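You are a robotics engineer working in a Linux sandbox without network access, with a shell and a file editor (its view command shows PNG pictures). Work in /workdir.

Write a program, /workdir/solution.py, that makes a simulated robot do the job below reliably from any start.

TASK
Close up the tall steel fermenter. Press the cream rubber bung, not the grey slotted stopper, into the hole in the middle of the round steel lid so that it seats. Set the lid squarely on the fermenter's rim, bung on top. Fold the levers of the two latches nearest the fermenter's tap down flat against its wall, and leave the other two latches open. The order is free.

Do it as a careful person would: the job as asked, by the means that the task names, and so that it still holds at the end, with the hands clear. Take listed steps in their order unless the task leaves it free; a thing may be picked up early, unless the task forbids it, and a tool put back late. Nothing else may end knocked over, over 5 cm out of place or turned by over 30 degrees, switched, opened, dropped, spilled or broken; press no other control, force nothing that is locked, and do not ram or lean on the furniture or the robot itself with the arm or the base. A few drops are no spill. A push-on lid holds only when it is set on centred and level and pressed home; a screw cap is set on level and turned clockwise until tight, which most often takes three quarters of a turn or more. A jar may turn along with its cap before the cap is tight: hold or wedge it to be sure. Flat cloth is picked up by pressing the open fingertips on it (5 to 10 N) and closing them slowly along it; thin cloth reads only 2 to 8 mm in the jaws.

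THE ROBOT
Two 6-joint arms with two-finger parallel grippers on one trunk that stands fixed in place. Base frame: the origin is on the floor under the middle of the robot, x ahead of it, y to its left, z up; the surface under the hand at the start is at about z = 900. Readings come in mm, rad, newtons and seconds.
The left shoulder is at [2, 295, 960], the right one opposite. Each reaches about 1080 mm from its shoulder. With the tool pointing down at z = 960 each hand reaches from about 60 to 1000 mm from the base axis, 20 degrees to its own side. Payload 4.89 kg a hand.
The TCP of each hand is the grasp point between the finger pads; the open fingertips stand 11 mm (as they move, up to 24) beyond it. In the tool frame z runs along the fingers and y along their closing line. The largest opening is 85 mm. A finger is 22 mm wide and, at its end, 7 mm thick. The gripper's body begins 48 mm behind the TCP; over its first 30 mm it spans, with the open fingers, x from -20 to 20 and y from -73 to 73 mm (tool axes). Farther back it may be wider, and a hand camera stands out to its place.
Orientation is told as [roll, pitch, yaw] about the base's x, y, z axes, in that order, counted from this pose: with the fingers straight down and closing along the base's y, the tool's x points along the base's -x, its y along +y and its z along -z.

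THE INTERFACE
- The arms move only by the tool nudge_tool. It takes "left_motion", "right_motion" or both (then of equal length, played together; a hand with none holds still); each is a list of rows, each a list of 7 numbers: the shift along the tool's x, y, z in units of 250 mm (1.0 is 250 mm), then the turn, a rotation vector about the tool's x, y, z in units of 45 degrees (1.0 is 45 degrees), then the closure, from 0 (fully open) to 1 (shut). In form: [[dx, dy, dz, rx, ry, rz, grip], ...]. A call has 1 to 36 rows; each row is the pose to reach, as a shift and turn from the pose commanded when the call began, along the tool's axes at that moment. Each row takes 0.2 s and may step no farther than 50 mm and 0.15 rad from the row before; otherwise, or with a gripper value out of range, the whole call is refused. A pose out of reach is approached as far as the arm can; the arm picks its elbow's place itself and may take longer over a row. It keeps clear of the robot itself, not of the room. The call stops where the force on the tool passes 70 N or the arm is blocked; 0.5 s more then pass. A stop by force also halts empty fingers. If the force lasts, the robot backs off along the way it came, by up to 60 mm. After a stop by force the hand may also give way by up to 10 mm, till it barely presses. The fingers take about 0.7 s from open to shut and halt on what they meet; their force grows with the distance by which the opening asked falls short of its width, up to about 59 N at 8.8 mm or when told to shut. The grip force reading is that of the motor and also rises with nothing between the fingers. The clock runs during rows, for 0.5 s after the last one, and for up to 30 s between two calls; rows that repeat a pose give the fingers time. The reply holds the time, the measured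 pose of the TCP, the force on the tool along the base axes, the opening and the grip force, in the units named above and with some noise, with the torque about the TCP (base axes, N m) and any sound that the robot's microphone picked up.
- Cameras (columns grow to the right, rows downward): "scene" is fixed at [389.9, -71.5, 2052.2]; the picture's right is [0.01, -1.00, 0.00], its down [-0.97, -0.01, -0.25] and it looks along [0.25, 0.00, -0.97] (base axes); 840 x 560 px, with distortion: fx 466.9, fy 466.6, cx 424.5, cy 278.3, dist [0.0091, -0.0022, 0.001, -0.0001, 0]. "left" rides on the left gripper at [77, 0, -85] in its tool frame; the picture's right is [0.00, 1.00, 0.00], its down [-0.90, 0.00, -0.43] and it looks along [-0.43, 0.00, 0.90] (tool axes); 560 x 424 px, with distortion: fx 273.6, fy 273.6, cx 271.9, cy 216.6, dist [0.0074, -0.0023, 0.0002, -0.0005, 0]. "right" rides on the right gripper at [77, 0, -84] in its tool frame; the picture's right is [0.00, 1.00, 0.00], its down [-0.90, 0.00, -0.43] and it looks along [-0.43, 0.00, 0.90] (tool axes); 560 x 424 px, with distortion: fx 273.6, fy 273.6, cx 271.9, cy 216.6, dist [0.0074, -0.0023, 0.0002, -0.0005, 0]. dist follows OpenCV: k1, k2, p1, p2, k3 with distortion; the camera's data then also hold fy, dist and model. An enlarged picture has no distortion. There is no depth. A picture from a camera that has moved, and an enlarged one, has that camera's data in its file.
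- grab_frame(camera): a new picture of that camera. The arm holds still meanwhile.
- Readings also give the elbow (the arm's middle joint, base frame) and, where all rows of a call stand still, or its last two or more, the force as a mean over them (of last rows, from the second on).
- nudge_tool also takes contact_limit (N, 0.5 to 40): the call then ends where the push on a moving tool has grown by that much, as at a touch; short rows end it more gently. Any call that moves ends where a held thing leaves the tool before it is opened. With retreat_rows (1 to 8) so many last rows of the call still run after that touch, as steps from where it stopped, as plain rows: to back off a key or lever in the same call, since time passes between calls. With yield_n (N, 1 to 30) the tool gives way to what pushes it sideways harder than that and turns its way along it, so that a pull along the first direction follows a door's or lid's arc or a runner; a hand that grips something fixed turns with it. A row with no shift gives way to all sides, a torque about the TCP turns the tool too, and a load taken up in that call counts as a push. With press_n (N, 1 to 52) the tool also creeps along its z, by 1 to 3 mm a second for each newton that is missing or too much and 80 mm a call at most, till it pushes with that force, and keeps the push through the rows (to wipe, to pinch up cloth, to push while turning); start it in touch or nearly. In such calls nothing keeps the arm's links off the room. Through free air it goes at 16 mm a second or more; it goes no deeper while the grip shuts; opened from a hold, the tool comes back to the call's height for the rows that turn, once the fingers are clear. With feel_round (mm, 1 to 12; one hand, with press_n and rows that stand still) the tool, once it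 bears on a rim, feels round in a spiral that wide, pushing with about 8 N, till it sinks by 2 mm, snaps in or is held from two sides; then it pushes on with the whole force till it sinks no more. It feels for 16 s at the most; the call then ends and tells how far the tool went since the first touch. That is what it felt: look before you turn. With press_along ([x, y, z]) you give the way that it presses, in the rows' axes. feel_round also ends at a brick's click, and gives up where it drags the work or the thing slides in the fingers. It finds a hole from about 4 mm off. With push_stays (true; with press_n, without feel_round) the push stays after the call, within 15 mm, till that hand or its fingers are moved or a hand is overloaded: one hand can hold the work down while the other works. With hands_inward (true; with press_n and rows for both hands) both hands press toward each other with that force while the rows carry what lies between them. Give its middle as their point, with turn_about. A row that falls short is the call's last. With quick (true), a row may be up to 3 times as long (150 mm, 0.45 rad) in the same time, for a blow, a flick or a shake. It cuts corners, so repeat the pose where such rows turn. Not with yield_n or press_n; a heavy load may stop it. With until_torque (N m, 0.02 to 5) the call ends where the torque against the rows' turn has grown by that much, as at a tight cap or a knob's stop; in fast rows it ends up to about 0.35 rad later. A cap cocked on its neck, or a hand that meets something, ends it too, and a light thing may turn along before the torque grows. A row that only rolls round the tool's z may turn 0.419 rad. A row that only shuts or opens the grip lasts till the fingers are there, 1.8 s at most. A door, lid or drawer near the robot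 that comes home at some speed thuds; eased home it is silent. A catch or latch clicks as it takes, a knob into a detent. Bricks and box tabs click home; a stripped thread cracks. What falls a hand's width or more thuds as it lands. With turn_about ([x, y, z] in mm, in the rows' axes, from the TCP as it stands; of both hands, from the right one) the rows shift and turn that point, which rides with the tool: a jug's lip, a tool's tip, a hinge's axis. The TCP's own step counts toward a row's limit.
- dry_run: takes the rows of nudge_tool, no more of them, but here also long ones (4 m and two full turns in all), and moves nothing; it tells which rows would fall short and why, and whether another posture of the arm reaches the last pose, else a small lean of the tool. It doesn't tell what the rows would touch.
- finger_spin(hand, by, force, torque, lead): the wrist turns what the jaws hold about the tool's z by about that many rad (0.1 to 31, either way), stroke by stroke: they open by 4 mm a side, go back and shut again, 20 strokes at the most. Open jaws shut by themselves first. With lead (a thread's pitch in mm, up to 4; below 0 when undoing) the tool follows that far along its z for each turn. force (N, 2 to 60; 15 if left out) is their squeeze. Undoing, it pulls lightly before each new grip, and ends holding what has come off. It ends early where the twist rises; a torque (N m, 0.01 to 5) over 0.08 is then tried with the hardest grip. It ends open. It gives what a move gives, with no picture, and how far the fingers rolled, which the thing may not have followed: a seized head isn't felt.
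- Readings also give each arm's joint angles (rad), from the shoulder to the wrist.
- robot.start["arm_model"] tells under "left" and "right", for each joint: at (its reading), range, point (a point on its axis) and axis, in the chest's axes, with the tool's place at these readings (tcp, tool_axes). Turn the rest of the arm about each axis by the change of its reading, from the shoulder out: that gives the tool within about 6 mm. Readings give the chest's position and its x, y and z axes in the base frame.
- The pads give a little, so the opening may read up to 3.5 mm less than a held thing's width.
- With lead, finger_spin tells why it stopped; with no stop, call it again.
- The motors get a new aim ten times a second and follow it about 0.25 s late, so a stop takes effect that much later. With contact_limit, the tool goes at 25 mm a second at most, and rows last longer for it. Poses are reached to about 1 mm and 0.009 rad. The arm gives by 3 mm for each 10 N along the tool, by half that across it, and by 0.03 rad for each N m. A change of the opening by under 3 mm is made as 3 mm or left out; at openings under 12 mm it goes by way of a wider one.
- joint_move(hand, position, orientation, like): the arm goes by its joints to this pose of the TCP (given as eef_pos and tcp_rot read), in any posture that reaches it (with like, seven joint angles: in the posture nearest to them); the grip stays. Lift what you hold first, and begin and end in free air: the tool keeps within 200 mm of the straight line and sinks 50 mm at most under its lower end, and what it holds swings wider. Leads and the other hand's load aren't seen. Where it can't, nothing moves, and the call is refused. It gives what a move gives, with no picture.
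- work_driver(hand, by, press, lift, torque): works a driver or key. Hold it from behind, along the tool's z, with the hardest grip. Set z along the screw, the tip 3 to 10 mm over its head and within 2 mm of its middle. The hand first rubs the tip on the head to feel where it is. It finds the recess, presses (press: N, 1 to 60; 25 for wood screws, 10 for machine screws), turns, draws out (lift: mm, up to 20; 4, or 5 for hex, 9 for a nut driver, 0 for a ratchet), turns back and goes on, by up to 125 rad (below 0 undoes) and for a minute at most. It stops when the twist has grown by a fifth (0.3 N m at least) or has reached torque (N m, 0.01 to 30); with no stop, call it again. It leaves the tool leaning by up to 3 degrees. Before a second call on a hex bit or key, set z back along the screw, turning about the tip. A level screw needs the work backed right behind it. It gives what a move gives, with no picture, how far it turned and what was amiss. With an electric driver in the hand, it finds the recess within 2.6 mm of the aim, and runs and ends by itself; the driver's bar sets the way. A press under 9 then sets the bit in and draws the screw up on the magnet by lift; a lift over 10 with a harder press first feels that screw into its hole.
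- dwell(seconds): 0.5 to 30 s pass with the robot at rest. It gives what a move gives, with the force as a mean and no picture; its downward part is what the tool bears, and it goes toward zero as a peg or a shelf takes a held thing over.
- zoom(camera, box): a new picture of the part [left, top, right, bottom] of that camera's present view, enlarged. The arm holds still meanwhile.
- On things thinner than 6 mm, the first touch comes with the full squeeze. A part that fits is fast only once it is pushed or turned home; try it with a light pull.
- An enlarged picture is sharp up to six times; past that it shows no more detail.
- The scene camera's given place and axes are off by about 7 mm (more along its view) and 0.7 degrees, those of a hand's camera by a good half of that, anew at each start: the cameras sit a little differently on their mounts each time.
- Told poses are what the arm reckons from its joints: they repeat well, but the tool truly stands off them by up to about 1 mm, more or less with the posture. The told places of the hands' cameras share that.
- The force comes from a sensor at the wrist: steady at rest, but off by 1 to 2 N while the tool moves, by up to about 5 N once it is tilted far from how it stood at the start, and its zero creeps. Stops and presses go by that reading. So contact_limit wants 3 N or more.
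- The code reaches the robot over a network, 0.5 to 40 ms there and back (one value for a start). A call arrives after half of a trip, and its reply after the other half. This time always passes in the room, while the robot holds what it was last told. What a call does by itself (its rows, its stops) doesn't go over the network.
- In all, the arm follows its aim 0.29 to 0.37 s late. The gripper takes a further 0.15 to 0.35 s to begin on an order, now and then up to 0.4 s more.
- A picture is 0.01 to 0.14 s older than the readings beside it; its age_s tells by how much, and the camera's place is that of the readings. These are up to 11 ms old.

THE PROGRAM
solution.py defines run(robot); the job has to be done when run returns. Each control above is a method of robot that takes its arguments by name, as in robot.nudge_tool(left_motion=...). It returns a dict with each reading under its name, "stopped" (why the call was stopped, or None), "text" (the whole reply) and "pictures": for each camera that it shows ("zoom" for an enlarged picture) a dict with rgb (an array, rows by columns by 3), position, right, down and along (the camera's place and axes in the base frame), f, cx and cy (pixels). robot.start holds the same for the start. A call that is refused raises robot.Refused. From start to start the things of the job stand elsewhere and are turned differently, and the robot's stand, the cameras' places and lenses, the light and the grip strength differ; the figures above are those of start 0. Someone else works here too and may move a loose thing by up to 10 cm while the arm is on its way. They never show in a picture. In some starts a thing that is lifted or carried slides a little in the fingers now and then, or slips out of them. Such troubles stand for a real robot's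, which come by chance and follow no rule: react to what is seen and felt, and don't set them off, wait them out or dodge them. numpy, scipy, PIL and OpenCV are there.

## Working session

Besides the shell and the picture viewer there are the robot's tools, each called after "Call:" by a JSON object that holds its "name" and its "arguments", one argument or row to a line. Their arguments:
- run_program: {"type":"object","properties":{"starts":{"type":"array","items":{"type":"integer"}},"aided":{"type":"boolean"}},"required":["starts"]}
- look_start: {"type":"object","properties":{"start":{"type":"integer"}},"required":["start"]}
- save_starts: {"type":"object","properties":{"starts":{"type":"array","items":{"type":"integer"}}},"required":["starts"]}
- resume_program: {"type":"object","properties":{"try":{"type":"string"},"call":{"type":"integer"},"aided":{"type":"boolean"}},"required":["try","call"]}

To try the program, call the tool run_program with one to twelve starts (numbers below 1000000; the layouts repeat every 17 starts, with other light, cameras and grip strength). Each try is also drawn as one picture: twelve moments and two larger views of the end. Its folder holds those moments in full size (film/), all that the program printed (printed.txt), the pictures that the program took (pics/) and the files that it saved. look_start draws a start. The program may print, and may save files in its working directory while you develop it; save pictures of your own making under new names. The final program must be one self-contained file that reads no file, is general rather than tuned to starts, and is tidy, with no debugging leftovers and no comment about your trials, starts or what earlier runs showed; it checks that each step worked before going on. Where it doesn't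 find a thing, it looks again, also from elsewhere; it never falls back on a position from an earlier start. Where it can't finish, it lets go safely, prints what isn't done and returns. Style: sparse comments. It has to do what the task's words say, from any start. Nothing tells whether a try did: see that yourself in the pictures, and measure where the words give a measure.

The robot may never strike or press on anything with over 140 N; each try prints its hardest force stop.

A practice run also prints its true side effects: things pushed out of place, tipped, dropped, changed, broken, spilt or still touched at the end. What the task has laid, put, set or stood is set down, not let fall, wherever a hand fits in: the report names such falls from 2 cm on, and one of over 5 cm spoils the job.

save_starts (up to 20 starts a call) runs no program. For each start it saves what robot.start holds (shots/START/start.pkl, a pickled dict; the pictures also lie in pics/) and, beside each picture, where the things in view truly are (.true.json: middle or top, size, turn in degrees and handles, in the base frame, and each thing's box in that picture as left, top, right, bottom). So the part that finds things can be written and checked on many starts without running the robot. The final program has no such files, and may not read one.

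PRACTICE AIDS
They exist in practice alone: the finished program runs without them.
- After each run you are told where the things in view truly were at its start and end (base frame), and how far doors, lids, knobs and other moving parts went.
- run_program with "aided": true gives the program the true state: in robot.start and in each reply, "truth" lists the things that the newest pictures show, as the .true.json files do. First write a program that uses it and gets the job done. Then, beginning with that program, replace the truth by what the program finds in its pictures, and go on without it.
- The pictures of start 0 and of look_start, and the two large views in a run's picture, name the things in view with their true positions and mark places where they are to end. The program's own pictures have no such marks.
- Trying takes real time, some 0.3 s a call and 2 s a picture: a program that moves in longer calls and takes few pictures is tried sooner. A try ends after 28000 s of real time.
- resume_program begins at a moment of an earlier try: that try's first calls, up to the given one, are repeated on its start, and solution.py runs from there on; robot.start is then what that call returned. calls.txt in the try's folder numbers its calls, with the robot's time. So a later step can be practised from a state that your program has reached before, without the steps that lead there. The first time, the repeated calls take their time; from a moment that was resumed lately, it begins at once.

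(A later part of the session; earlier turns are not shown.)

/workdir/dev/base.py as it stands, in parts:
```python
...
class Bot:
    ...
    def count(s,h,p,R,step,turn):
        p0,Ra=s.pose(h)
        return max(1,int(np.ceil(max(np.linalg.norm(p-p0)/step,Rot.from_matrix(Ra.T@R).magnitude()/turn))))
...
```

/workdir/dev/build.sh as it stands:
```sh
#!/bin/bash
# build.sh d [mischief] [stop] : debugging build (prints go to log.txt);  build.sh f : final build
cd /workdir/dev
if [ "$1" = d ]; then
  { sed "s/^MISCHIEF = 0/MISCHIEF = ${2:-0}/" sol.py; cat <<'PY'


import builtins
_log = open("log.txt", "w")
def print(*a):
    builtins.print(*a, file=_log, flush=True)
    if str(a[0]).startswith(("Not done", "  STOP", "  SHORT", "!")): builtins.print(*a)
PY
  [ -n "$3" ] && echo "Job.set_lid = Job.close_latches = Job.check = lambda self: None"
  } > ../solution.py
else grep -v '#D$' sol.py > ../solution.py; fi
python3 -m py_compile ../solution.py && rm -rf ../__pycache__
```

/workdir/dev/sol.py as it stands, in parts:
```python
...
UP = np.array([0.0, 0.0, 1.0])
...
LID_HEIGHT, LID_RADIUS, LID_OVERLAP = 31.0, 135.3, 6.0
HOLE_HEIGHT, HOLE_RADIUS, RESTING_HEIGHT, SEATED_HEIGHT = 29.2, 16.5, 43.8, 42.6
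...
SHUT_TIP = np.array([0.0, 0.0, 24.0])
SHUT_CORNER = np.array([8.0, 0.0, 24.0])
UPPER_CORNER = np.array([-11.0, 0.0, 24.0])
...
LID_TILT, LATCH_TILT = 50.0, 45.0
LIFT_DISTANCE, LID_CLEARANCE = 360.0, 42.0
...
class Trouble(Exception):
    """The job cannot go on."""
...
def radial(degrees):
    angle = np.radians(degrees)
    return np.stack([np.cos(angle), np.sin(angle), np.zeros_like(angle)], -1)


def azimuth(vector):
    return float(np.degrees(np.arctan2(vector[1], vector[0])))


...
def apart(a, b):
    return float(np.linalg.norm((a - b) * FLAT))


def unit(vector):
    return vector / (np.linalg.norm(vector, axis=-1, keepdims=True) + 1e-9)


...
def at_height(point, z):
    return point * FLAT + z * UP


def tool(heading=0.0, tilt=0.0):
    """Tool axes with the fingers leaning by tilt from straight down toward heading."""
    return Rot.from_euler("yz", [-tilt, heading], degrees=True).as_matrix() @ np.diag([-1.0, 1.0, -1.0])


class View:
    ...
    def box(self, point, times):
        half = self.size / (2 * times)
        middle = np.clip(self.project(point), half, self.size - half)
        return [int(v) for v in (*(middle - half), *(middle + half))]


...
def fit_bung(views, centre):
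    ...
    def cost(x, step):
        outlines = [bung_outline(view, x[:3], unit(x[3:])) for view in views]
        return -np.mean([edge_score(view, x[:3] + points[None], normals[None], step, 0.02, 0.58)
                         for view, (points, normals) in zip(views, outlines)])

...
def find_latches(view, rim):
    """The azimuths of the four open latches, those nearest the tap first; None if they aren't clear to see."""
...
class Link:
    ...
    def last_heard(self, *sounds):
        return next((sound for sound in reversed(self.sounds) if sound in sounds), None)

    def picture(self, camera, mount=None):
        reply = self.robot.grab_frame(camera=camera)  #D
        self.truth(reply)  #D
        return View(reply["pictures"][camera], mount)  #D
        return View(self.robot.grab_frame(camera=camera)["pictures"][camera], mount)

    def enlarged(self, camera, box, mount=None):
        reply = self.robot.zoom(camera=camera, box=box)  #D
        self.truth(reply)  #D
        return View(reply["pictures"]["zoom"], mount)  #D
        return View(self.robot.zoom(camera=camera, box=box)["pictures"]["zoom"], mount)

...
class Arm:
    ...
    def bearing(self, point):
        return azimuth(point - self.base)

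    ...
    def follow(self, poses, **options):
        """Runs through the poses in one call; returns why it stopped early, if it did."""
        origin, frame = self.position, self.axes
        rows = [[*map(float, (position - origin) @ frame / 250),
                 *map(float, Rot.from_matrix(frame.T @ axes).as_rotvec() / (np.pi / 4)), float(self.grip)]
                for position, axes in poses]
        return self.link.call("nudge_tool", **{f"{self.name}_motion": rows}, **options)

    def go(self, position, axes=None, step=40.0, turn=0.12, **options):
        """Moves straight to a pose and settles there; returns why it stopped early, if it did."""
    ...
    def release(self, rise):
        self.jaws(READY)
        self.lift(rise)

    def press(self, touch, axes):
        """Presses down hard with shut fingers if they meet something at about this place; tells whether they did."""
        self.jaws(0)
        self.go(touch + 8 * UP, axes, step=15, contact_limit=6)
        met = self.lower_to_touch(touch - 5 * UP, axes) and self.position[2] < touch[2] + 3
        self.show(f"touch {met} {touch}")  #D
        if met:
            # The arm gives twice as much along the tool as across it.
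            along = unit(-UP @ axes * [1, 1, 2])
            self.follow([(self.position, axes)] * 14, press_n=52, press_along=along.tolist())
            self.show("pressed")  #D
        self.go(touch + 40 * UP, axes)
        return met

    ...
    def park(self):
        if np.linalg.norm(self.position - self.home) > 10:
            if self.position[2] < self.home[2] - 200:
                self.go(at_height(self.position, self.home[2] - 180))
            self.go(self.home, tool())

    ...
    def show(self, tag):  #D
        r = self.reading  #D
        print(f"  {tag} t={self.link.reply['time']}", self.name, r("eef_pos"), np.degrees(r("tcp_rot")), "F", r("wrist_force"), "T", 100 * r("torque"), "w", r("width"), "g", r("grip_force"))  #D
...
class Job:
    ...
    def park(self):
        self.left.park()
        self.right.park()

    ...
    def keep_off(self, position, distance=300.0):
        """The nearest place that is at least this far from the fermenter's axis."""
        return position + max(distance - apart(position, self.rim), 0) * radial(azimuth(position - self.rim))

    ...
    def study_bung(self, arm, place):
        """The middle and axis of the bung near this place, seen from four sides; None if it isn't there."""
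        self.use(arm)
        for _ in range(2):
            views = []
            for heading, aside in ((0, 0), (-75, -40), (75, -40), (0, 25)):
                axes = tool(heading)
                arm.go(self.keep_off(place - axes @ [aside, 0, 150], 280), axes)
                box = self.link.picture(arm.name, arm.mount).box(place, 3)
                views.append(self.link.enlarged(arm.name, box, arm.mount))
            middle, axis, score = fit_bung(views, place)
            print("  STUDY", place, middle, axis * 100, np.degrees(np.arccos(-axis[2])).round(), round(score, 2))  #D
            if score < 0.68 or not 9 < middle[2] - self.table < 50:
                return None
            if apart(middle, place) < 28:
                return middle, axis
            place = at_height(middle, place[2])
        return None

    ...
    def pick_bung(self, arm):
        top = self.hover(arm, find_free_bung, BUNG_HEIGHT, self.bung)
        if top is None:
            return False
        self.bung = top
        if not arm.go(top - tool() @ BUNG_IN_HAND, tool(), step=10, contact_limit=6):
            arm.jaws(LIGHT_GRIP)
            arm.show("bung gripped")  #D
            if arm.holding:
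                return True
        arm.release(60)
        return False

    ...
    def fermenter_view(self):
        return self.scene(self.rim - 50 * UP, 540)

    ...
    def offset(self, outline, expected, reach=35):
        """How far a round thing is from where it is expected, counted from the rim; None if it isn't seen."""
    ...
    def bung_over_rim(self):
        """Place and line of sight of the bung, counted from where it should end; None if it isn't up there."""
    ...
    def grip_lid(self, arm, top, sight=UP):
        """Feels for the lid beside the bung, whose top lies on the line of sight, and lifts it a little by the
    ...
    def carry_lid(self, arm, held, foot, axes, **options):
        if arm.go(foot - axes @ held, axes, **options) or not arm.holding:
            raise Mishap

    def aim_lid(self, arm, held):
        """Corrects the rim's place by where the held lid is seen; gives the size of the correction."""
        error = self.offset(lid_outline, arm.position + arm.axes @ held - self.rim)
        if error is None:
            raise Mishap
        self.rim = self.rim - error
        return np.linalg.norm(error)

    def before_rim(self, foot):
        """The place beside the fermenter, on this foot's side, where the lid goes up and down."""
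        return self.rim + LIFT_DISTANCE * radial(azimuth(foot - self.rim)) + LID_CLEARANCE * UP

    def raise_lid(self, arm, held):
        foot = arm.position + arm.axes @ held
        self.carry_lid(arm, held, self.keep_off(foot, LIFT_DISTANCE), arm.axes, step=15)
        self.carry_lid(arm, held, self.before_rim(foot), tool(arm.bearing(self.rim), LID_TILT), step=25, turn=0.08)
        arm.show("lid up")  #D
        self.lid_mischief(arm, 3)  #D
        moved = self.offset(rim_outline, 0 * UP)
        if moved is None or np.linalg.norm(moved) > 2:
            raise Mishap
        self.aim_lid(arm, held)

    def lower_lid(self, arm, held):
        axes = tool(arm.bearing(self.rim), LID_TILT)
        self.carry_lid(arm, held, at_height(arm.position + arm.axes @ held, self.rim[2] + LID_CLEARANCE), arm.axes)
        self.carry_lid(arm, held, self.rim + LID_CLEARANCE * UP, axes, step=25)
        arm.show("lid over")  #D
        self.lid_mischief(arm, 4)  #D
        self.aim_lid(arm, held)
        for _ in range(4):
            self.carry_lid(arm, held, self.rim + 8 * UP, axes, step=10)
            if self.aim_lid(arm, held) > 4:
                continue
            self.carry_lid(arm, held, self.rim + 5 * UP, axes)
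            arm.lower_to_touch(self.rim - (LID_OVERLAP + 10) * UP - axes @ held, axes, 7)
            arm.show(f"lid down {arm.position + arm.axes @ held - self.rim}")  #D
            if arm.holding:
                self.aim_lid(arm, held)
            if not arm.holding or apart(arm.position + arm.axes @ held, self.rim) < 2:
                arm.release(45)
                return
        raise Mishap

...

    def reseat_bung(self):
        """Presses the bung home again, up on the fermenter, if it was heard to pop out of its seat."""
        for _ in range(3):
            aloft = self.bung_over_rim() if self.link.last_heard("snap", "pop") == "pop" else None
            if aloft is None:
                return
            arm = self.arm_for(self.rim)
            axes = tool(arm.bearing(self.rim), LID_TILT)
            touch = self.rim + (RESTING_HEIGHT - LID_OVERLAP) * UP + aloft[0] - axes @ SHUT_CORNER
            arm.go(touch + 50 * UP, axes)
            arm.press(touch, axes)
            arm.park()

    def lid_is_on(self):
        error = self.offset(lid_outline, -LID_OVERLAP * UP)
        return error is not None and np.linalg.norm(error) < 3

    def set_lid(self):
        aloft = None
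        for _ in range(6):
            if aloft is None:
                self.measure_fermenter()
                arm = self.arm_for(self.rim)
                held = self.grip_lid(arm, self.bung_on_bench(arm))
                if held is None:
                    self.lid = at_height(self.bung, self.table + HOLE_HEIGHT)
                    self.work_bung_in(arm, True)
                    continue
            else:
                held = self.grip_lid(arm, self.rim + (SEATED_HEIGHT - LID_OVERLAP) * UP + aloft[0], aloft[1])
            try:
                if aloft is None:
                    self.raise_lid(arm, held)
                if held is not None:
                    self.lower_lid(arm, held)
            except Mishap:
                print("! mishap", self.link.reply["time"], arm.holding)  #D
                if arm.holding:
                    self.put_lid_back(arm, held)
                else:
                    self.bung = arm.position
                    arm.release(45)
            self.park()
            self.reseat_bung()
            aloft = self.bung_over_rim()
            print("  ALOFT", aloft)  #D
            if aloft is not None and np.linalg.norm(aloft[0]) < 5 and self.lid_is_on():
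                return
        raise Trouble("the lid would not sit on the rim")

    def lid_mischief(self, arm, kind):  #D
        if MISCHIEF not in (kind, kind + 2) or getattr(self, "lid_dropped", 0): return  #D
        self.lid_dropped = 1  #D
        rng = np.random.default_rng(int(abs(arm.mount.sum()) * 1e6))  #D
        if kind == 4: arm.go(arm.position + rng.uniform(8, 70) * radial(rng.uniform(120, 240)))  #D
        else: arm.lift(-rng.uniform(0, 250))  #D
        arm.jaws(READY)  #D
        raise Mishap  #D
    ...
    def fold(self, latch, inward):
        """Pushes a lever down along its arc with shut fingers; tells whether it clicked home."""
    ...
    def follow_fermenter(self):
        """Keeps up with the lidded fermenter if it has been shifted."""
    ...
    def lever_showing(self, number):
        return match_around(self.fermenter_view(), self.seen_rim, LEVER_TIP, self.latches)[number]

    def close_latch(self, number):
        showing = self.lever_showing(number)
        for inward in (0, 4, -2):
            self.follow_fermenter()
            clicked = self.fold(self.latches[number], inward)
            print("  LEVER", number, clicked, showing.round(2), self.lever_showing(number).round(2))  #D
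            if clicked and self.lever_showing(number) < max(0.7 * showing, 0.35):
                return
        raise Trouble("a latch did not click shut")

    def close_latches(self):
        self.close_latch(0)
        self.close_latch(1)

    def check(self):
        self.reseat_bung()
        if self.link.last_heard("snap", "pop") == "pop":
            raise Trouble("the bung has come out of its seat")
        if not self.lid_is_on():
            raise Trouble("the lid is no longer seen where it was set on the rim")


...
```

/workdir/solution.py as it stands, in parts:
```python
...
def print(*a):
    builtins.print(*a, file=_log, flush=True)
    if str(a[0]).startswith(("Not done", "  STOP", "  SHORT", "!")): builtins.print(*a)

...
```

```bash
cd /workdir/dev; python3 - <<'E'
s=open('sol.py').read()
def rep(a,b):
    global s
    assert s.count(a)==1,(a,s.count(a))
    s=s.replace(a,b)
rep("step, 0.02, 0.58)","step, 0.02, 0.5)")
rep("if score < 0.68 or not 9","if score + 0.1 * np.mean([view.glare for view in views]) < 0.68 or not 9")
rep("SHUT_CORNER = np.array([8.0, 0.0, 24.0])","SHUT_CORNER = np.array([12.0, 0.0, 24.0])")
rep('''        showing = self.lever_showing(number)
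        for inward in (0, 4, -2):
            self.follow_fermenter()
            clicked = self.fold(self.latches[number], inward)
''','''        """Tells whether the lever clicked and stayed down: it is out of sight, or a second push finds it shut."""
        showing, clicked = self.lever_showing(number), False
        for inward in (0, 4, -2):
            self.follow_fermenter()
            before, clicked = clicked, self.fold(self.latches[number], inward)
''')
rep('''            if clicked and self.lever_showing(number) < max(0.7 * showing, 0.35):
                return
        raise Trouble("a latch did not click shut")
''','''            if self.lever_showing(number) < max(0.7 * showing, 0.35) if clicked else before:
                return True
        return False
''')
rep('''        self.close_latch(0)
        self.close_latch(1)
''','''        shut = [self.close_latch(number) for number in (0, 1)]
        if not all(shut):
            raise Trouble(f"{shut.count(False)} of the two did not click shut")
''')
rep('''            if self.lever_showing(number) < max(0.7 * showing, 0.35) if clicked else before:
''','''            if before and not clicked or clicked and self.lever_showing(number) < max(0.7 * showing, 0.35):
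''')
open('sol.py','w').write(s)
E
./build.sh d; cat >> ../solution.py <<'E'

def run(robot):
    job = Job(robot); arm = job.right; arm.grip = 1.0
    job.table = 900.0
    job.seen_rim = np.array([812.4, -54.0, 1204.3]); job.rim = np.array([817.3, -62.8, 1217.0]); job.latches = [234.25, 144.25, 324.25, 54.25]
    job.link.sounds.append("snap")
    arm.release(45); job.park()
    job.reseat_bung()
    print("  ALOFT", job.bung_over_rim(), job.lid_is_on(), job.link.sounds)
    job.link.enlarged("scene", job.link.picture("scene").box(job.rim, 6))
    arm.go(np.array([760., -90, 1320]), tool(25, 50)); job.link.picture("right")
E
```

```text
(no output)
```

Call:
{"name": "resume_program", "arguments": {
  "try": "021_start205",
  "call": 111,
  "aided": true
}}

```text
start 205: the program ran to its end; ended at 163 s after 21 calls; force stops 0; side effects: none; picture: runs/028_start205/film.png
truly, at the start (base frame, mm): fermenter lid middle [421.0, -137.0, 915.0], turned 2.0 degrees; fermenter rim top [817.0, -63.0, 1217.0], turned -90.0 degrees; front right lid latch middle [729.0, -191.0, 1188.0], turned to 100.0 degrees (shut 0.0, open 100.0); front left lid latch middle [689.0, 25.0, 1188.0], turned to 100.0 degrees (shut 0.0, open 100.0); front left latch bail middle [681.0, 31.0, 1227.0], turned to -118.0 degrees (shut 0.0, open -118.0); front right latch bail middle [723.0, -199.0, 1227.0], turned to -118.0 degrees (shut 0.0, open -118.0); drilled bung middle [450.0, 130.0, 912.0], turned -90.0 degrees
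truly, at the end (base frame, mm): fermenter lid middle [822.0, -61.0, 1227.0], turned -34.0 degrees; fermenter rim top [816.0, -60.0, 1217.0], turned -88.0 degrees; front left lid latch middle [686.0, 25.0, 1188.0], turned to 99.9 degrees (shut 0.0, open 100.0); drilled bung middle [822.0, -61.0, 1242.0], turned -127.0 degrees; front left latch bail middle [678.0, 30.0, 1227.0], turned to -117.8 degrees (shut 0.0, open -118.0); back right latch bail middle [955.0, -150.0, 1227.0], turned to -117.5 degrees (shut 0.0, open -118.0); back right lid latch middle [947.0, -145.0, 1188.0], turned to 99.5 degrees (shut 0.0, open 100.0); back left latch bail middle [907.0, 78.0, 1227.0], turned to -117.3 degrees (shut 0.0, open -118.0); back left lid latch middle [901.0, 70.0, 1188.0], turned to 99.4 degrees (shut 0.0, open 100.0); fermenter valve lever middle [662.0, -70.0, 1019.0], turned to 0.0 degrees (shut 0.0, open 90.0); fermenter middle [788.0, -71.0, 1058.0], turned -69.0 degrees
truly, parts that move: front right lid latch turns from 0 (shut) to 100 (open) degrees: 100 at the start, 99.9 to 100 on the way, 99.9 at the end; front left lid latch turns from 0 (shut) to 100 (open) degrees: 100 at the start, 99.9 to 100 on the way, 99.9 at the end; front left latch bail turns from 0 (shut) to -118 (open) degrees: -118 at the start, -118 to -117.8 on the way, -117.8 at the end; front right latch bail turns from 0 (shut) to -118 (open) degrees: -118 at the start, -118 to -117.8 on the way, -117.8 at the end; back right latch bail turns from 0 (shut) to -118 (open) degrees: -118 at the start, -118 to -117.5 on the way, -117.5 at the end; back left latch bail turns from 0 (shut) to -118 (open) degrees: -118 at the start, -118 to -117.3 on the way, -117.3 at the end; back right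 lid latch turns from 0 (shut) to 100 (open) degrees: 100 at the start, 99.5 to 100 on the way, 99.5 at the end; back left lid latch turns from 0 (shut) to 100 (open) degrees: 100 at the start, 99.4 to 100 on the way, 99.4 at the end
```

```bash
cd /workdir/runs; d=$(ls -d *start205* | tail -1); echo $d; cut -c1-260 $d/log.txt
```

```text
028_start205
   130.7 heard: pop
      TRUE 136.5 fermenter lid [818.0, -63.0, 1227.0] 0 [1211.0, 1242.0]
      TRUE 136.5 fermenter rim [816.0, -60.0, 1217.0] None None
     bung 115 ((0.966 [ 813.4  -54.4 1240.9])) (0.371)
  touch True [ 808.6  -67.8 1279.4] t=147.9 right [ 808.8  -68.1 1280.3] [ -0.2 -50.4  25.5] F [ 1.4 -2.5  2.9] T [ 9. 26. 35.] w 0.0 g 52.2
   151.4 heard: snap
  pressed t=151.4 right [ 809.4  -67.7 1277.6] [ -1.3 -52.3  26.2] F [-12.  -11.1  48.7] T [ 1. -4. 33.] w 0.0 g 54.3
      TRUE 158.5 fermenter lid [822.0, -61.0, 1227.0] 0 [1211.0, 1242.0]
     bung 115 ((0.954 [ 816.7  -52.3 1240.9])) (0.323)
  OFFSET lid_outline [-0. -0. -6.] [5.  2.2 0. ] 0.78 2
  ALOFT (array([4.3, 1.7, 0. ]), array([-0.6, -0.1,  1. ])) False ['snap', 'pop', 'snap']
      TRUE 163.2 drilled bung [822.0, -61.0, 1242.0] 0 [1229.0, 1254.0]
```

```bash
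cd /workdir/dev; python3 - <<'E'
s=open('sol.py').read()
def rep(a,b):
    global s
    assert s.count(a)==1,(a,s.count(a))
    s=s.replace(a,b)
rep('''            # The arm gives twice as much along the tool as across it.
            along = unit(-UP @ axes * [1, 1, 2])
            self.follow([(self.position, axes)] * 14, press_n=52, press_along=along.tolist())
''','''            self.follow([(self.position, axes)] * 14, press_n=52, press_along=(-UP @ axes).tolist())
''')
rep('''                self.bung = top
                return top
''','''                self.bung, self.lid = top, at_height(top, self.table + HOLE_HEIGHT)
                return top
''')
rep('''                    self.lid = at_height(self.bung, self.table + HOLE_HEIGHT)
''','')
a=s.index("    def before_rim(self, foot):"); b=s.index("        self.carry_lid(arm, held, self.rim + LID_CLEARANCE * UP, axes, step=25)")
s=s[:a]+'''    def before_rim(self):
        """The place beside the fermenter where the lid goes up and down."""
        return self.rim + LIFT_DISTANCE * radial(azimuth(self.lid - self.rim)) + LID_CLEARANCE * UP

    def raise_lid(self, arm, held):
        """Brings the lid from the bench, or off the fermenter, to where both it and the rim can be seen."""
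        foot, aside = arm.position + arm.axes @ held, self.before_rim()
        clear = self.keep_off(foot, LIFT_DISTANCE) if foot[2] < self.table + 100 else at_height(foot, aside[2])
        self.carry_lid(arm, held, clear, arm.axes, step=15)
        self.carry_lid(arm, held, aside, tool(arm.bearing(self.rim), LID_TILT), step=25, turn=0.08)
        arm.show("lid up")  #D
        self.lid_mischief(arm, 3)  #D
        moved = self.offset(rim_outline, 0 * UP)
        if moved is None or np.linalg.norm(moved) > 15:
            raise Mishap
        self.rim, self.seen_rim = self.rim + moved, self.seen_rim + moved
        self.aim_lid(arm, held)

    def lower_lid(self, arm, held):
        axes = tool(arm.bearing(self.rim), LID_TILT)
'''+s[b:]
rep('''        foot = arm.position + arm.axes @ held
        aside = self.before_rim(foot if apart(foot, self.rim) > 200 else self.bung)
''','''        foot, aside = arm.position + arm.axes @ held, self.before_rim()
''')
rep('''                if aloft is None:
                    self.raise_lid(arm, held)
                if held is not None:
                    self.lower_lid(arm, held)
''','''                if held is not None:
                    self.raise_lid(arm, held)
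                    self.lower_lid(arm, held)
''')
rep('''            self.reseat_bung()
            aloft = self.bung_over_rim()
            print("  ALOFT", aloft)  #D
            if aloft is not None and np.linalg.norm(aloft[0]) < 5 and self.lid_is_on():
''','''            jolted = self.popped()
            self.reseat_bung()
            aloft = self.bung_over_rim()
            print("  ALOFT", aloft)  #D
            if not jolted and aloft is not None and np.linalg.norm(aloft[0]) < 5 and self.lid_is_on():
''')
rep('''    def reseat_bung(self):
        """Presses the bung home again, up on the fermenter, if it was heard to pop out of its seat."""
        for _ in range(3):
            aloft = self.bung_over_rim() if self.link.last_heard("snap", "pop") == "pop" else None
''','''    def popped(self):
        return self.link.last_heard("snap", "pop") == "pop"

    def reseat_bung(self):
        """Presses the bung home again, up on the fermenter, if it was heard to pop out of its seat."""
        for _ in range(3):
            aloft = self.bung_over_rim() if self.popped() else None
''')
rep('''        if self.link.last_heard("snap", "pop") == "pop":
            raise''','''        if self.popped():
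            raise''')
rep('''    def close_latches(self):
''','''    def close_latches(self):
        self.latches = find_latches(self.fermenter_view(), self.seen_rim) or self.latches
''')
open('sol.py','w').write(s)
E
sed -n '/def set_lid/,/def lid_mischief/p;/def follow_fermenter/,$p' sol.py
./build.sh d; cat >> ../solution.py <<'E'

def run(robot):
    job = Job(robot); arm = job.right; arm.grip = 1.0
    job.table = 900.0; job.lid = np.array([421., -137, 929]); job.bung = job.lid
    job.seen_rim = np.array([812.4, -54.0, 1204.3]); job.rim = np.array([817.3, -62.8, 1217.0]); job.latches = [234.25, 144.25, 324.25, 54.25]
    job.link.sounds.append("snap")
    arm.release(45); job.park()
    job.reseat_bung()
    aloft = job.bung_over_rim()
    print("  ALOFT", aloft, job.link.sounds)
    held = job.grip_lid(arm, job.rim + (SEATED_HEIGHT - LID_OVERLAP) * UP + aloft[0], aloft[1])
    job.raise_lid(arm, held); job.lower_lid(arm, held); job.park()
    print("  ALOFT", job.bung_over_rim(), job.lid_is_on(), job.link.sounds)
    job.close_latches(); job.check()
    arm.go(np.array([760., -90, 1320]), tool(25, 50)); job.link.picture("right")
E
```

```text
    def set_lid(self):
        aloft = None
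        for _ in range(6):
            if aloft is None:
                self.measure_fermenter()
                arm = self.arm_for(self.rim)
                held = self.grip_lid(arm, self.bung_on_bench(arm))
                if held is None:
                    self.work_bung_in(arm, True)
                    continue
            else:
                held = self.grip_lid(arm, self.rim + (SEATED_HEIGHT - LID_OVERLAP) * UP + aloft[0], aloft[1])
            try:
                if held is not None:
                    self.raise_lid(arm, held)
                    self.lower_lid(arm, held)
            except Mishap:
                print("! mishap", self.link.reply["time"], arm.holding)  #D
                if arm.holding:
                    self.put_lid_back(arm, held)
                else:
                    self.bung = arm.position
                    arm.release(45)
            self.park()
            jolted = self.popped()
            self.reseat_bung()
            aloft = self.bung_over_rim()
            print("  ALOFT", aloft)  #D
            if not jolted and aloft is not None and np.linalg.norm(aloft[0]) < 5 and self.lid_is_on():
                return
        raise Trouble("the lid would not sit on the rim")

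    def lid_mischief(self, arm, kind):  #D
    def follow_fermenter(self):
        """Keeps up with the lidded fermenter if it has been shifted."""
        shift = self.offset(lid_outline, -LID_OVERLAP * UP, 110)
        if shift is None:
            raise Trouble("the lid is no longer seen on the fermenter")
        if np.linalg.norm(shift) > 4:
            self.rim, self.seen_rim = self.rim + shift, self.seen_rim + shift
            self.latches = find_latches(self.fermenter_view(), self.seen_rim) or self.latches

    def lever_showing(self, number):
        return match_around(self.fermenter_view(), self.seen_rim, LEVER_TIP, self.latches)[number]

    def close_latch(self, number):
        """Tells whether the lever clicked and stayed down: it is out of sight, or a second push finds it shut."""
        showing, clicked = self.lever_showing(number), False
        for inward in (0, 4, -2):
            self.follow_fermenter()
            before, clicked = clicked, self.fold(self.latches[number], inward)
            print("  LEVER", number, clicked, showing.round(2), self.lever_showing(number).round(2))  #D
            if before and not clicked or clicked and self.lever_showing(number) < max(0.7 * showing, 0.35):
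                return True
        return False

    def close_latches(self):
        self.latches = find_latches(self.fermenter_view(), self.seen_rim) or self.latches
        shut = [self.close_latch(number) for number in (0, 1)]
        if not all(shut):
            raise Trouble(f"{shut.count(False)} of the two did not click shut")

    def check(self):
        self.reseat_bung()
        if self.popped():
            raise Trouble("the bung has come out of its seat")
        if not self.lid_is_on():
            raise Trouble("the lid is no longer seen where it was set on the rim")


def run(robot):
    job = Job(robot)
    steps = {"seating the bung": job.seat_bung, "setting the lid on": job.set_lid,
             "folding the latches": job.close_latches, "making sure that lid and bung still sit": job.check}
    try:
        for name in list(steps):
            steps[name]()
            del steps[name]
    except (Trouble, robot.Refused) as trouble:
        print(f"Not done: {', '.join(steps)} ({trouble}).")
        for camera in ("left", "right", "scene"): job.link.picture(camera)  #D
        job.let_go()
```

Call:
{"name": "resume_program", "arguments": {
  "try": "021_start205",
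  "call": 111,
  "aided": true
}}

```text
start 205: the program ran to its end; ended at 272 s after 99 calls; force stops 0; side effects: none; picture: runs/029_start205/film.png
truly, at the start (base frame, mm): fermenter lid middle [421.0, -137.0, 915.0], turned 2.0 degrees; fermenter rim top [817.0, -63.0, 1217.0], turned -90.0 degrees; front right lid latch middle [729.0, -191.0, 1188.0], turned to 100.0 degrees (shut 0.0, open 100.0); front left lid latch middle [689.0, 25.0, 1188.0], turned to 100.0 degrees (shut 0.0, open 100.0); front left latch bail middle [681.0, 31.0, 1227.0], turned to -118.0 degrees (shut 0.0, open -118.0); front right latch bail middle [723.0, -199.0, 1227.0], turned to -118.0 degrees (shut 0.0, open -118.0); drilled bung middle [450.0, 130.0, 912.0], turned -90.0 degrees
truly, at the end (base frame, mm): fermenter lid middle [816.0, -59.0, 1227.0], turned -33.0 degrees; fermenter rim top [816.0, -60.0, 1217.0], turned -88.0 degrees; front right lid latch middle [741.0, -175.0, 1164.0], turned to 0.0 degrees (shut 0.0, open 100.0); front left lid latch middle [700.0, 16.0, 1164.0], turned to 0.1 degrees (shut 0.0, open 100.0); drilled bung middle [816.0, -59.0, 1242.0], turned -126.0 degrees; front right latch bail middle [742.0, -173.0, 1217.0], turned to -0.0 degrees (shut 0.0, open -118.0); front left latch bail middle [703.0, 14.0, 1217.0], turned to -0.1 degrees (shut 0.0, open -118.0); back right latch bail middle [955.0, -150.0, 1227.0], turned to -116.7 degrees (shut 0.0, open -118.0); back right lid latch middle [946.0, -145.0, 1188.0], turned to 98.9 degrees (shut 0.0, open 100.0); back left latch bail middle [906.0, 79.0, 1227.0], turned to -116.7 degrees (shut 0.0, open -118.0); back left lid latch middle [901.0, 70.0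, 1188.0], turned to 98.9 degrees (shut 0.0, open 100.0); fermenter valve lever middle [662.0, -70.0, 1019.0], turned to 0.0 degrees (shut 0.0, open 90.0); fermenter middle [788.0, -71.0, 1058.0], turned -69.0 degrees
truly, parts that move: front right lid latch turns from 0 (shut) to 100 (open) degrees: 100 at the start, 0 to 100 on the way, 0 at the end; front left lid latch turns from 0 (shut) to 100 (open) degrees: 100 at the start, 0.1 to 100 on the way, 0.1 at the end; front left latch bail turns from 0 (shut) to -118 (open) degrees: -118 at the start, -118 to -0.1 on the way, -0.1 at the end; front right latch bail turns from 0 (shut) to -118 (open) degrees: -118 at the start, -118 to -0 on the way, -0 at the end; back right latch bail turns from 0 (shut) to -118 (open) degrees: -118 at the start, -118 to -116.7 on the way, -116.7 at the end; back left latch bail turns from 0 (shut) to -118 (open) degrees: -118 at the start, -118 to -116.7 on the way, -116.7 at the end; back right lid latch turns from 0 (shut) to 100 (open) degrees: 100 at the start, 98.9 to 100 on the way, 98.9 at the end; back left lid latch turns from 0 (shut) to 100 (open) degrees: 100 at the start, 98.9 to 100 on the way, 98.9 at the end
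```

```bash
cd /workdir/runs; d=$(ls -d *start205* | tail -1); echo $d; cut -c1-200 $d/log.txt
```

```text
029_start205
   130.7 heard: pop
      TRUE 136.5 fermenter lid [818.0, -63.0, 1227.0] 0 [1211.0, 1242.0]
      TRUE 136.5 fermenter rim [816.0, -60.0, 1217.0] None None
     bung 115 ((0.966 [ 813.4  -54.4 1240.9])) (0.369)
  touch True [ 808.6  -67.8 1279.4] t=147.9 right [ 808.7  -68.1 1280.3] [  0.2 -50.3  24.9] F [ 1.  -2.9  3.7] T [ 8. 33. 39.] w 0.0 g 52.2
   151.4 heard: snap
  pressed t=151.4 right [ 807.3  -68.5 1277.3] [ -1.  -53.8  25.7] F [15.9  1.7 51.7] T [ 31. -66.  33.] w 0.0 g 55.1
     bung 115 ((0.963 [ 812.6  -54.8 1240.9])) (0.407)
  ALOFT (array([ 0.2, -0.8,  0. ]), array([-0.6, -0.1,  1. ])) ['snap', 'pop', 'snap']
  lid touch [ 808.5  -67.8 1262.2] t=169.5 right [ 809.   -67.7 1263.5] [  0.  -49.9  25.1] F [ 1.3 -2.6  2.7] T [ 9. 30. 32.] w 59.5 g 0.3
  lid gripped t=174.7 right [ 808.1  -67.7 1267.6] [ -0.2 -50.3  25.3] F [ 0.9 -2.5  1. ] T [ 9. 28. 35.] w 35.6 g 64.2
  lid lifted 4.6 t=178.5 right [ 808.   -67.7 1283.2] [ -0.2 -50.3  25.3] F [ 0.7 -2.1 -2.9] T [ 7. 23. 26.] w 35.6 g 64.8
  lid up t=184.3 right [ 455.4 -134.  1315.2] [  0.1 -50.   25.1] F [ 1.2 -2.9 -2.2] T [12. 33. 36.] w 35.6 g 64.3
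      TRUE 184.3 fermenter lid [465.0, -129.0, 1276.0] 0 [1259.0, 1293.0]
      TRUE 184.3 drilled bung [465.0, -129.0, 1291.0] 0 [1278.0, 1304.0]
      TRUE 184.3 fermenter lid [465.0, -130.0, 1276.0] 0 [1259.0, 1293.0]
  OFFSET rim_outline [0. 0. 0.] [-1.1  3.4  0. ] 0.83 2
      TRUE 184.3 fermenter lid [465.0, -129.0, 1276.0] 0 [1259.0, 1292.0]
  OFFSET lid_outline [-352.6  -70.4   42.9] [-1.   5.2  0. ] 0.72 2
  lid over t=189.1 right [ 809.  -68. 1314.] [  0.1 -50.   25.1] F [ 0.9 -2.6 -2.1] T [ 6. 30. 33.] w 35.6 g 65.4
      TRUE 189.1 fermenter lid [819.0, -64.0, 1274.0] 0 [1258.0, 1291.0]
      TRUE 189.1 drilled bung [819.0, -63.0, 1289.0] 0 [1277.0, 1302.0]
      TRUE 189.1 drilled bung [819.0, -64.0, 1289.0] 0 [1277.0, 1302.0]
  OFFSET lid_outline [ 0.   0.8 41.7] [ 2.8 -5.3  0. ] 0.75 1
      TRUE 191.3 fermenter lid [816.0, -59.0, 1240.0] 1 [1223.0, 1258.0]
      TRUE 191.3 drilled bung [816.0, -59.0, 1256.0] 1 [1243.0, 1268.0]
  OFFSET lid_outline [-0.1 -0.6  7.6] [0.  0.3 0. ] 0.69 1
  lid down [-0.1  0.1 -6. ] t=195.1 right [ 805.8  -63.9 1266.2] [  0.1 -50.4  25.5] F [ 0.1 -2.5  0.1] T [ 6. 31. 29.] w 35.6 g 64.6
      TRUE 195.1 fermenter lid [815.0, -59.0, 1227.0] 0 [1211.0, 1242.0]
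      TRUE 195.1 drilled bung [815.0, -59.0, 1242.0] 0 [1229.0, 1255.0]
  OFFSET lid_outline [-0.1  0.1 -6. ] [0.  0.2 0. ] 0.71 2
      TRUE 203.2 fermenter lid [816.0, -59.0, 1227.0] 0 [1211.0, 1242.0]
     bung 115 ((0.964 [ 810.5  -51.  1240.9])) (0.31)
  OFFSET lid_outline [-0. -0. -6.] [-0.   0.2  0. ] 0.8 2
  ALOFT (array([-0.8, -0.3,  0. ]), array([-0.6, -0.1,  1. ])) True ['snap', 'pop', 'snap']
  FITTINGS levers 0.51 55.75 tap 198.75 0.38 0.03
  OFFSET lid_outline [-0. -0. -6.] [0.1 0.2 0. ] 0.81 2
   228.5 heard: click
  FOLD 235.75 [(24, -1.2, -0.1), (10, -0.2, -0.1), (-10, -0.4, -0.2), (-30, -0.7, -0.1), (-42, -0.2, -0.2), (-52, -0.2, 0.1), (-58, 0.1, 0.0), (-63, -0.4, 0.3), (-67, -0.2, 0.0)]
  LEVER 0 True 0.83 0.23
  OFFSET lid_outline [-0. -0. -6.] [0.  0.3 0. ] 0.81 2
   260.3 heard: click
  FOLD 145.75 [(24, -0.2, -0.4), (10, 0.4, 0.4), (-10, -0.2, -0.1), (-30, 0.3, 0.0), (-42, -0.1, -0.2), (-52, 0.3, 0.1), (-58, 0.0, 0.1), (-63, 0.5, 0.0), (-67, 0.2, 0.5)]
  LEVER 1 True 0.65 0.11
  OFFSET lid_outline [-0. -0. -6.] [0.  0.2 0. ] 0.8 2
      TRUE 272.4 drilled bung [816.0, -59.0, 1242.0] 0 [1229.0, 1254.0]
```

```bash
cd /workdir/dev; python3 - <<'E'
s=open('sol.py').read()
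def rep(a,b):
    global s
    assert s.count(a)==1,(a,s.count(a))
    s=s.replace(a,b)
rep('''            self.follow([(self.position, axes)] * 14, press_n=52, press_along=(-UP @ axes).tolist())
''','''            # The arm gives more along the tool than across it.
            self.follow([(self.position, axes)] * 14, press_n=52, press_along=unit(-UP @ axes * [1, 1, 1.4]).tolist())
''')
open('sol.py','w').write(s)
E
./build.sh d
```

```text
(no output)
```

Call:
{"name": "run_program", "arguments": {
  "starts": [202,334,325,324,316,329],
  "aided": true
}}

```text
start 202: the program ran to its end; ended at 189 s after 151 calls; force stops 0; side effects: none; picture: runs/030_start202/film.png
truly, at the start (base frame, mm): fermenter lid middle [502.0, -80.0, 915.0], turned 82.0 degrees; fermenter rim top [917.0, 37.0, 1217.0], turned -90.0 degrees; front right lid latch middle [829.0, -91.0, 1188.0], turned to 100.0 degrees (shut 0.0, open 100.0); front left lid latch middle [789.0, 125.0, 1188.0], turned to 100.0 degrees (shut 0.0, open 100.0); front left latch bail middle [781.0, 131.0, 1227.0], turned to -118.0 degrees (shut 0.0, open -118.0)
truly, at the end (base frame, mm): fermenter lid middle [915.0, 36.0, 1227.0], turned 127.0 degrees; fermenter rim top [918.0, 37.0, 1217.0], turned -90.0 degrees; front right lid latch middle [838.0, -76.0, 1164.0], turned to 0.0 degrees (shut 0.0, open 100.0); front left lid latch middle [804.0, 116.0, 1164.0], turned to 0.1 degrees (shut 0.0, open 100.0)
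truly, parts that move: front right lid latch turns from 0 (shut) to 100 (open) degrees: 100 at the start, 0 to 100 on the way, 0 at the end; front left lid latch turns from 0 (shut) to 100 (open) degrees: 100 at the start, 0.1 to 100 on the way, 0.1 at the end; front left latch bail turns from 0 (shut) to -118 (open) degrees: -118 at the start, -118 to -0.1 on the way, -0.1 at the end; front right latch bail turns from 0 (shut) to -118 (open) degrees: -118 at the start, -118 to -0 on the way, -0 at the end; fermenter valve lever turns from 0 (shut) to 90 (open) degrees: 0 at the start, 0 to 0 on the way, 0 at the end; controller down key slides from 0 (shut) to 1 (open) mm: -0 at the start, -0 to -0 on the way, -0 at the end; controller set key slides from 0 (shut) to 1 (open) mm: -0 at the start, -0 to -0 on the way, -0 at the end; controller up key slides from 0 (shut) to 1 (open) mm: -0 at the start, -0 to -0 on the way, -0 at the end

start 334: the program ran to its end; ended at 197 s after 167 calls; force stops 0; side effects: none; picture: runs/030_start334/film.png
truly, at the start (base frame, mm): fermenter lid middle [459.0, -104.0, 915.0], turned -6.0 degrees; fermenter rim top [867.0, -63.0, 1217.0], turned -90.0 degrees; front right lid latch middle [779.0, -191.0, 1188.0], turned to 100.0 degrees (shut 0.0, open 100.0); front left lid latch middle [739.0, 25.0, 1188.0], turned to 100.0 degrees (shut 0.0, open 100.0); front left latch bail middle [731.0, 31.0, 1227.0], turned to -118.0 degrees (shut 0.0, open -118.0); front right latch bail middle [773.0, -199.0, 1227.0], turned to -118.0 degrees (shut 0.0, open -118.0); drilled bung middle [500.0, 130.0, 912.0], turned -90.0 degrees
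truly, at the end (base frame, mm): fermenter lid middle [869.0, -58.0, 1227.0], turned -38.0 degrees; fermenter rim top [868.0, -63.0, 1217.0], turned -90.0 degrees; front right lid latch middle [789.0, -176.0, 1164.0], turned to 0.0 degrees (shut 0.0, open 100.0); front left lid latch middle [754.0, 16.0, 1164.0], turned to 0.1 degrees (shut 0.0, open 100.0)
truly, parts that move: front right lid latch turns from 0 (shut) to 100 (open) degrees: 100 at the start, 0 to 100 on the way, 0 at the end; front left lid latch turns from 0 (shut) to 100 (open) degrees: 100 at the start, 0.1 to 100 on the way, 0.1 at the end; front left latch bail turns from 0 (shut) to -118 (open) degrees: -118 at the start, -118 to -0.1 on the way, -0.1 at the end; front right latch bail turns from 0 (shut) to -118 (open) degrees: -118 at the start, -118 to -0 on the way, -0 at the end; fermenter valve lever turns from 0 (shut) to 90 (open) degrees: 0 at the start, 0 to 0 on the way, -0 at the end; back left lid latch turns from 0 (shut) to 100 (open) degrees: 100 at the start, 99.7 to 100 on the way, 99.7 at the end; back right latch bail turns from 0 (shut) to -118 (open) degrees: -118 at the start, -118 to -117.6 on the way, -117.6 at the end; back left latch bail turns from 0 (shut) to -118 (open) degrees: -118 at the start, -118 to -117.6 on the way, -117.6 at the end

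start 325: the program ran to its end; ended at 203 s after 165 calls; force stops 0; side effects: none; picture: runs/030_start325/film.png
truly, at the start (base frame, mm): fermenter lid middle [507.0, -136.0, 915.0], turned -177.0 degrees; fermenter rim top [917.0, -63.0, 1217.0], turned -90.0 degrees; front right lid latch middle [829.0, -191.0, 1188.0], turned to 100.0 degrees (shut 0.0, open 100.0); front left lid latch middle [789.0, 25.0, 1188.0], turned to 100.0 degrees (shut 0.0, open 100.0); front left latch bail middle [781.0, 31.0, 1227.0], turned to -118.0 degrees (shut 0.0, open -118.0)
truly, at the end (base frame, mm): fermenter lid middle [917.0, -64.0, 1227.0], turned 153.0 degrees; fermenter rim top [917.0, -63.0, 1217.0], turned -90.0 degrees; front right lid latch middle [838.0, -177.0, 1164.0], turned to 0.0 degrees (shut 0.0, open 100.0); front left lid latch middle [803.0, 15.0, 1164.0], turned to 0.1 degrees (shut 0.0, open 100.0)
truly, parts that move: front right lid latch turns from 0 (shut) to 100 (open) degrees: 100 at the start, 0 to 100 on the way, 0 at the end; front left lid latch turns from 0 (shut) to 100 (open) degrees: 100 at the start, 0.1 to 100 on the way, 0.1 at the end; front left latch bail turns from 0 (shut) to -118 (open) degrees: -118 at the start, -118 to -0.1 on the way, -0.1 at the end; fermenter valve lever turns from 0 (shut) to 90 (open) degrees: 0 at the start, 0 to 0 on the way, -0 at the end; front right latch bail turns from 0 (shut) to -118 (open) degrees: -118 at the start, -118 to -0 on the way, -0 at the end; pump carton lid turns from 0 (shut) to 160 (open) degrees: -0 at the start, -0 to -0 on the way, -0 at the end; controller down key slides from 0 (shut) to 1 (open) mm: -0 at the start, -0 to -0 on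 the way, -0 at the end; controller set key slides from 0 (shut) to 1 (open) mm: -0 at the start, -0 to -0 on the way, -0 at the end

start 324: the program ran to its end; ended at 199 s after 167 calls; force stops 0; side effects: none; picture: runs/030_start324/film.png
truly, at the start (base frame, mm): fermenter lid middle [421.0, -137.0, 915.0], turned 2.0 degrees; fermenter rim top [817.0, -63.0, 1217.0], turned -90.0 degrees; front right lid latch middle [729.0, -191.0, 1188.0], turned to 100.0 degrees (shut 0.0, open 100.0); front left lid latch middle [689.0, 25.0, 1188.0], turned to 100.0 degrees (shut 0.0, open 100.0); front left latch bail middle [681.0, 31.0, 1227.0], turned to -118.0 degrees (shut 0.0, open -118.0); front right latch bail middle [723.0, -199.0, 1227.0], turned to -118.0 degrees (shut 0.0, open -118.0)
truly, at the end (base frame, mm): fermenter lid middle [817.0, -63.0, 1227.0], turned -30.0 degrees; fermenter rim top [817.0, -63.0, 1217.0], turned -90.0 degrees; front right lid latch middle [738.0, -177.0, 1164.0], turned to 0.0 degrees (shut 0.0, open 100.0); front left lid latch middle [703.0, 15.0, 1164.0], turned to 0.1 degrees (shut 0.0, open 100.0)
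truly, parts that move: front right lid latch turns from 0 (shut) to 100 (open) degrees: 100 at the start, 0 to 100 on the way, 0 at the end; front left lid latch turns from 0 (shut) to 100 (open) degrees: 100 at the start, 0.1 to 100 on the way, 0.1 at the end; front left latch bail turns from 0 (shut) to -118 (open) degrees: -118 at the start, -118 to -0.1 on the way, -0.1 at the end; front right latch bail turns from 0 (shut) to -118 (open) degrees: -118 at the start, -118 to -0 on the way, -0 at the end; fermenter valve lever turns from 0 (shut) to 90 (open) degrees: 0 at the start, 0 to 0 on the way, -0 at the end; back left lid latch turns from 0 (shut) to 100 (open) degrees: 100 at the start, 99.7 to 100 on the way, 99.7 at the end; pump carton lid turns from 0 (shut) to 160 (open) degrees: -0 at the start, -0 to -0 on the way, -0 at the end; back right latch bail turns from 0 (shut) to -118 (open) degrees: -118 at the start, -118 to -117.7 on the way, -117.7 at the end

start 316: the program ran to its end; ended at 185 s after 149 calls; force stops 0; side effects: none; picture: runs/030_start316/film.png
truly, at the start (base frame, mm): fermenter lid middle [465.0, -50.0, 915.0], turned 93.0 degrees; fermenter rim top [867.0, 37.0, 1217.0], turned -90.0 degrees; front right lid latch middle [779.0, -91.0, 1188.0], turned to 100.0 degrees (shut 0.0, open 100.0); front left lid latch middle [739.0, 125.0, 1188.0], turned to 100.0 degrees (shut 0.0, open 100.0); front right latch bail middle [773.0, -99.0, 1227.0], turned to -118.0 degrees (shut 0.0, open -118.0); front left latch bail middle [731.0, 131.0, 1227.0], turned to -118.0 degrees (shut 0.0, open -118.0)
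truly, at the end (base frame, mm): fermenter lid middle [867.0, 37.0, 1227.0], turned 137.0 degrees; fermenter rim top [867.0, 37.0, 1217.0], turned -90.0 degrees; front right lid latch middle [788.0, -77.0, 1164.0], turned to 0.0 degrees (shut 0.0, open 100.0); front left lid latch middle [753.0, 115.0, 1164.0], turned to 0.1 degrees (shut 0.0, open 100.0)
truly, parts that move: front right lid latch turns from 0 (shut) to 100 (open) degrees: 100 at the start, 0 to 100 on the way, 0 at the end; front left lid latch turns from 0 (shut) to 100 (open) degrees: 100 at the start, 0.1 to 100 on the way, 0.1 at the end; front right latch bail turns from 0 (shut) to -118 (open) degrees: -118 at the start, -118 to -0 on the way, -0 at the end; front left latch bail turns from 0 (shut) to -118 (open) degrees: -118 at the start, -118 to -0.1 on the way, -0.1 at the end; fermenter valve lever turns from 0 (shut) to 90 (open) degrees: 0 at the start, 0 to 0 on the way, -0 at the end; back left latch bail turns from 0 (shut) to -118 (open) degrees: -118 at the start, -118 to -117.7 on the way, -117.7 at the end; back right latch bail turns from 0 (shut) to -118 (open) degrees: -118 at the start, -118 to -117.7 on the way, -117.7 at the end; back left lid latch turns from 0 (shut) to 100 (open) degrees: 100 at the start, 99.7 to 100 on the way, 99.7 at the end

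start 329: the program ran to its end; ended at 304 s after 257 calls; force stops 0; side effects: none; picture: runs/030_start329/film.png
truly, at the start (base frame, mm): fermenter lid middle [419.0, -150.0, 915.0], turned -88.0 degrees; fermenter rim top [817.0, -63.0, 1217.0], turned -90.0 degrees; front right lid latch middle [729.0, -191.0, 1188.0], turned to 100.0 degrees (shut 0.0, open 100.0); front left lid latch middle [689.0, 25.0, 1188.0], turned to 100.0 degrees (shut 0.0, open 100.0); front left latch bail middle [681.0, 31.0, 1227.0], turned to -118.0 degrees (shut 0.0, open -118.0); front right latch bail middle [723.0, -199.0, 1227.0], turned to -118.0 degrees (shut 0.0, open -118.0); drilled bung middle [450.0, 130.0, 912.0], turned -90.0 degrees
truly, at the end (base frame, mm): fermenter lid middle [817.0, -62.0, 1227.0], turned -119.0 degrees; fermenter rim top [817.0, -63.0, 1217.0], turned -90.0 degrees; front right lid latch middle [738.0, -177.0, 1164.0], turned to 0.0 degrees (shut 0.0, open 100.0); front left lid latch middle [703.0, 15.0, 1164.0], turned to 0.1 degrees (shut 0.0, open 100.0)
truly, parts that move: front right lid latch turns from 0 (shut) to 100 (open) degrees: 100 at the start, 0 to 100 on the way, 0 at the end; front left lid latch turns from 0 (shut) to 100 (open) degrees: 100 at the start, 0.1 to 100 on the way, 0.1 at the end; front left latch bail turns from 0 (shut) to -118 (open) degrees: -118 at the start, -118 to -0.1 on the way, -0.1 at the end; front right latch bail turns from 0 (shut) to -118 (open) degrees: -118 at the start, -118 to -0 on the way, -0 at the end; fermenter valve lever turns from 0 (shut) to 90 (open) degrees: 0 at the start, 0 to 0 on the way, 0 at the end; back left lid latch turns from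 0 (shut) to 100 (open) degrees: 100 at the start, 99.7 to 100 on the way, 99.7 at the end; pump carton lid turns from 0 (shut) to 160 (open) degrees: -0 at the start, -0 to -0 on the way, -0 at the end; controller down key slides from 0 (shut) to 1 (open) mm: -0 at the start, -0 to -0 on the way, -0 at the end
```

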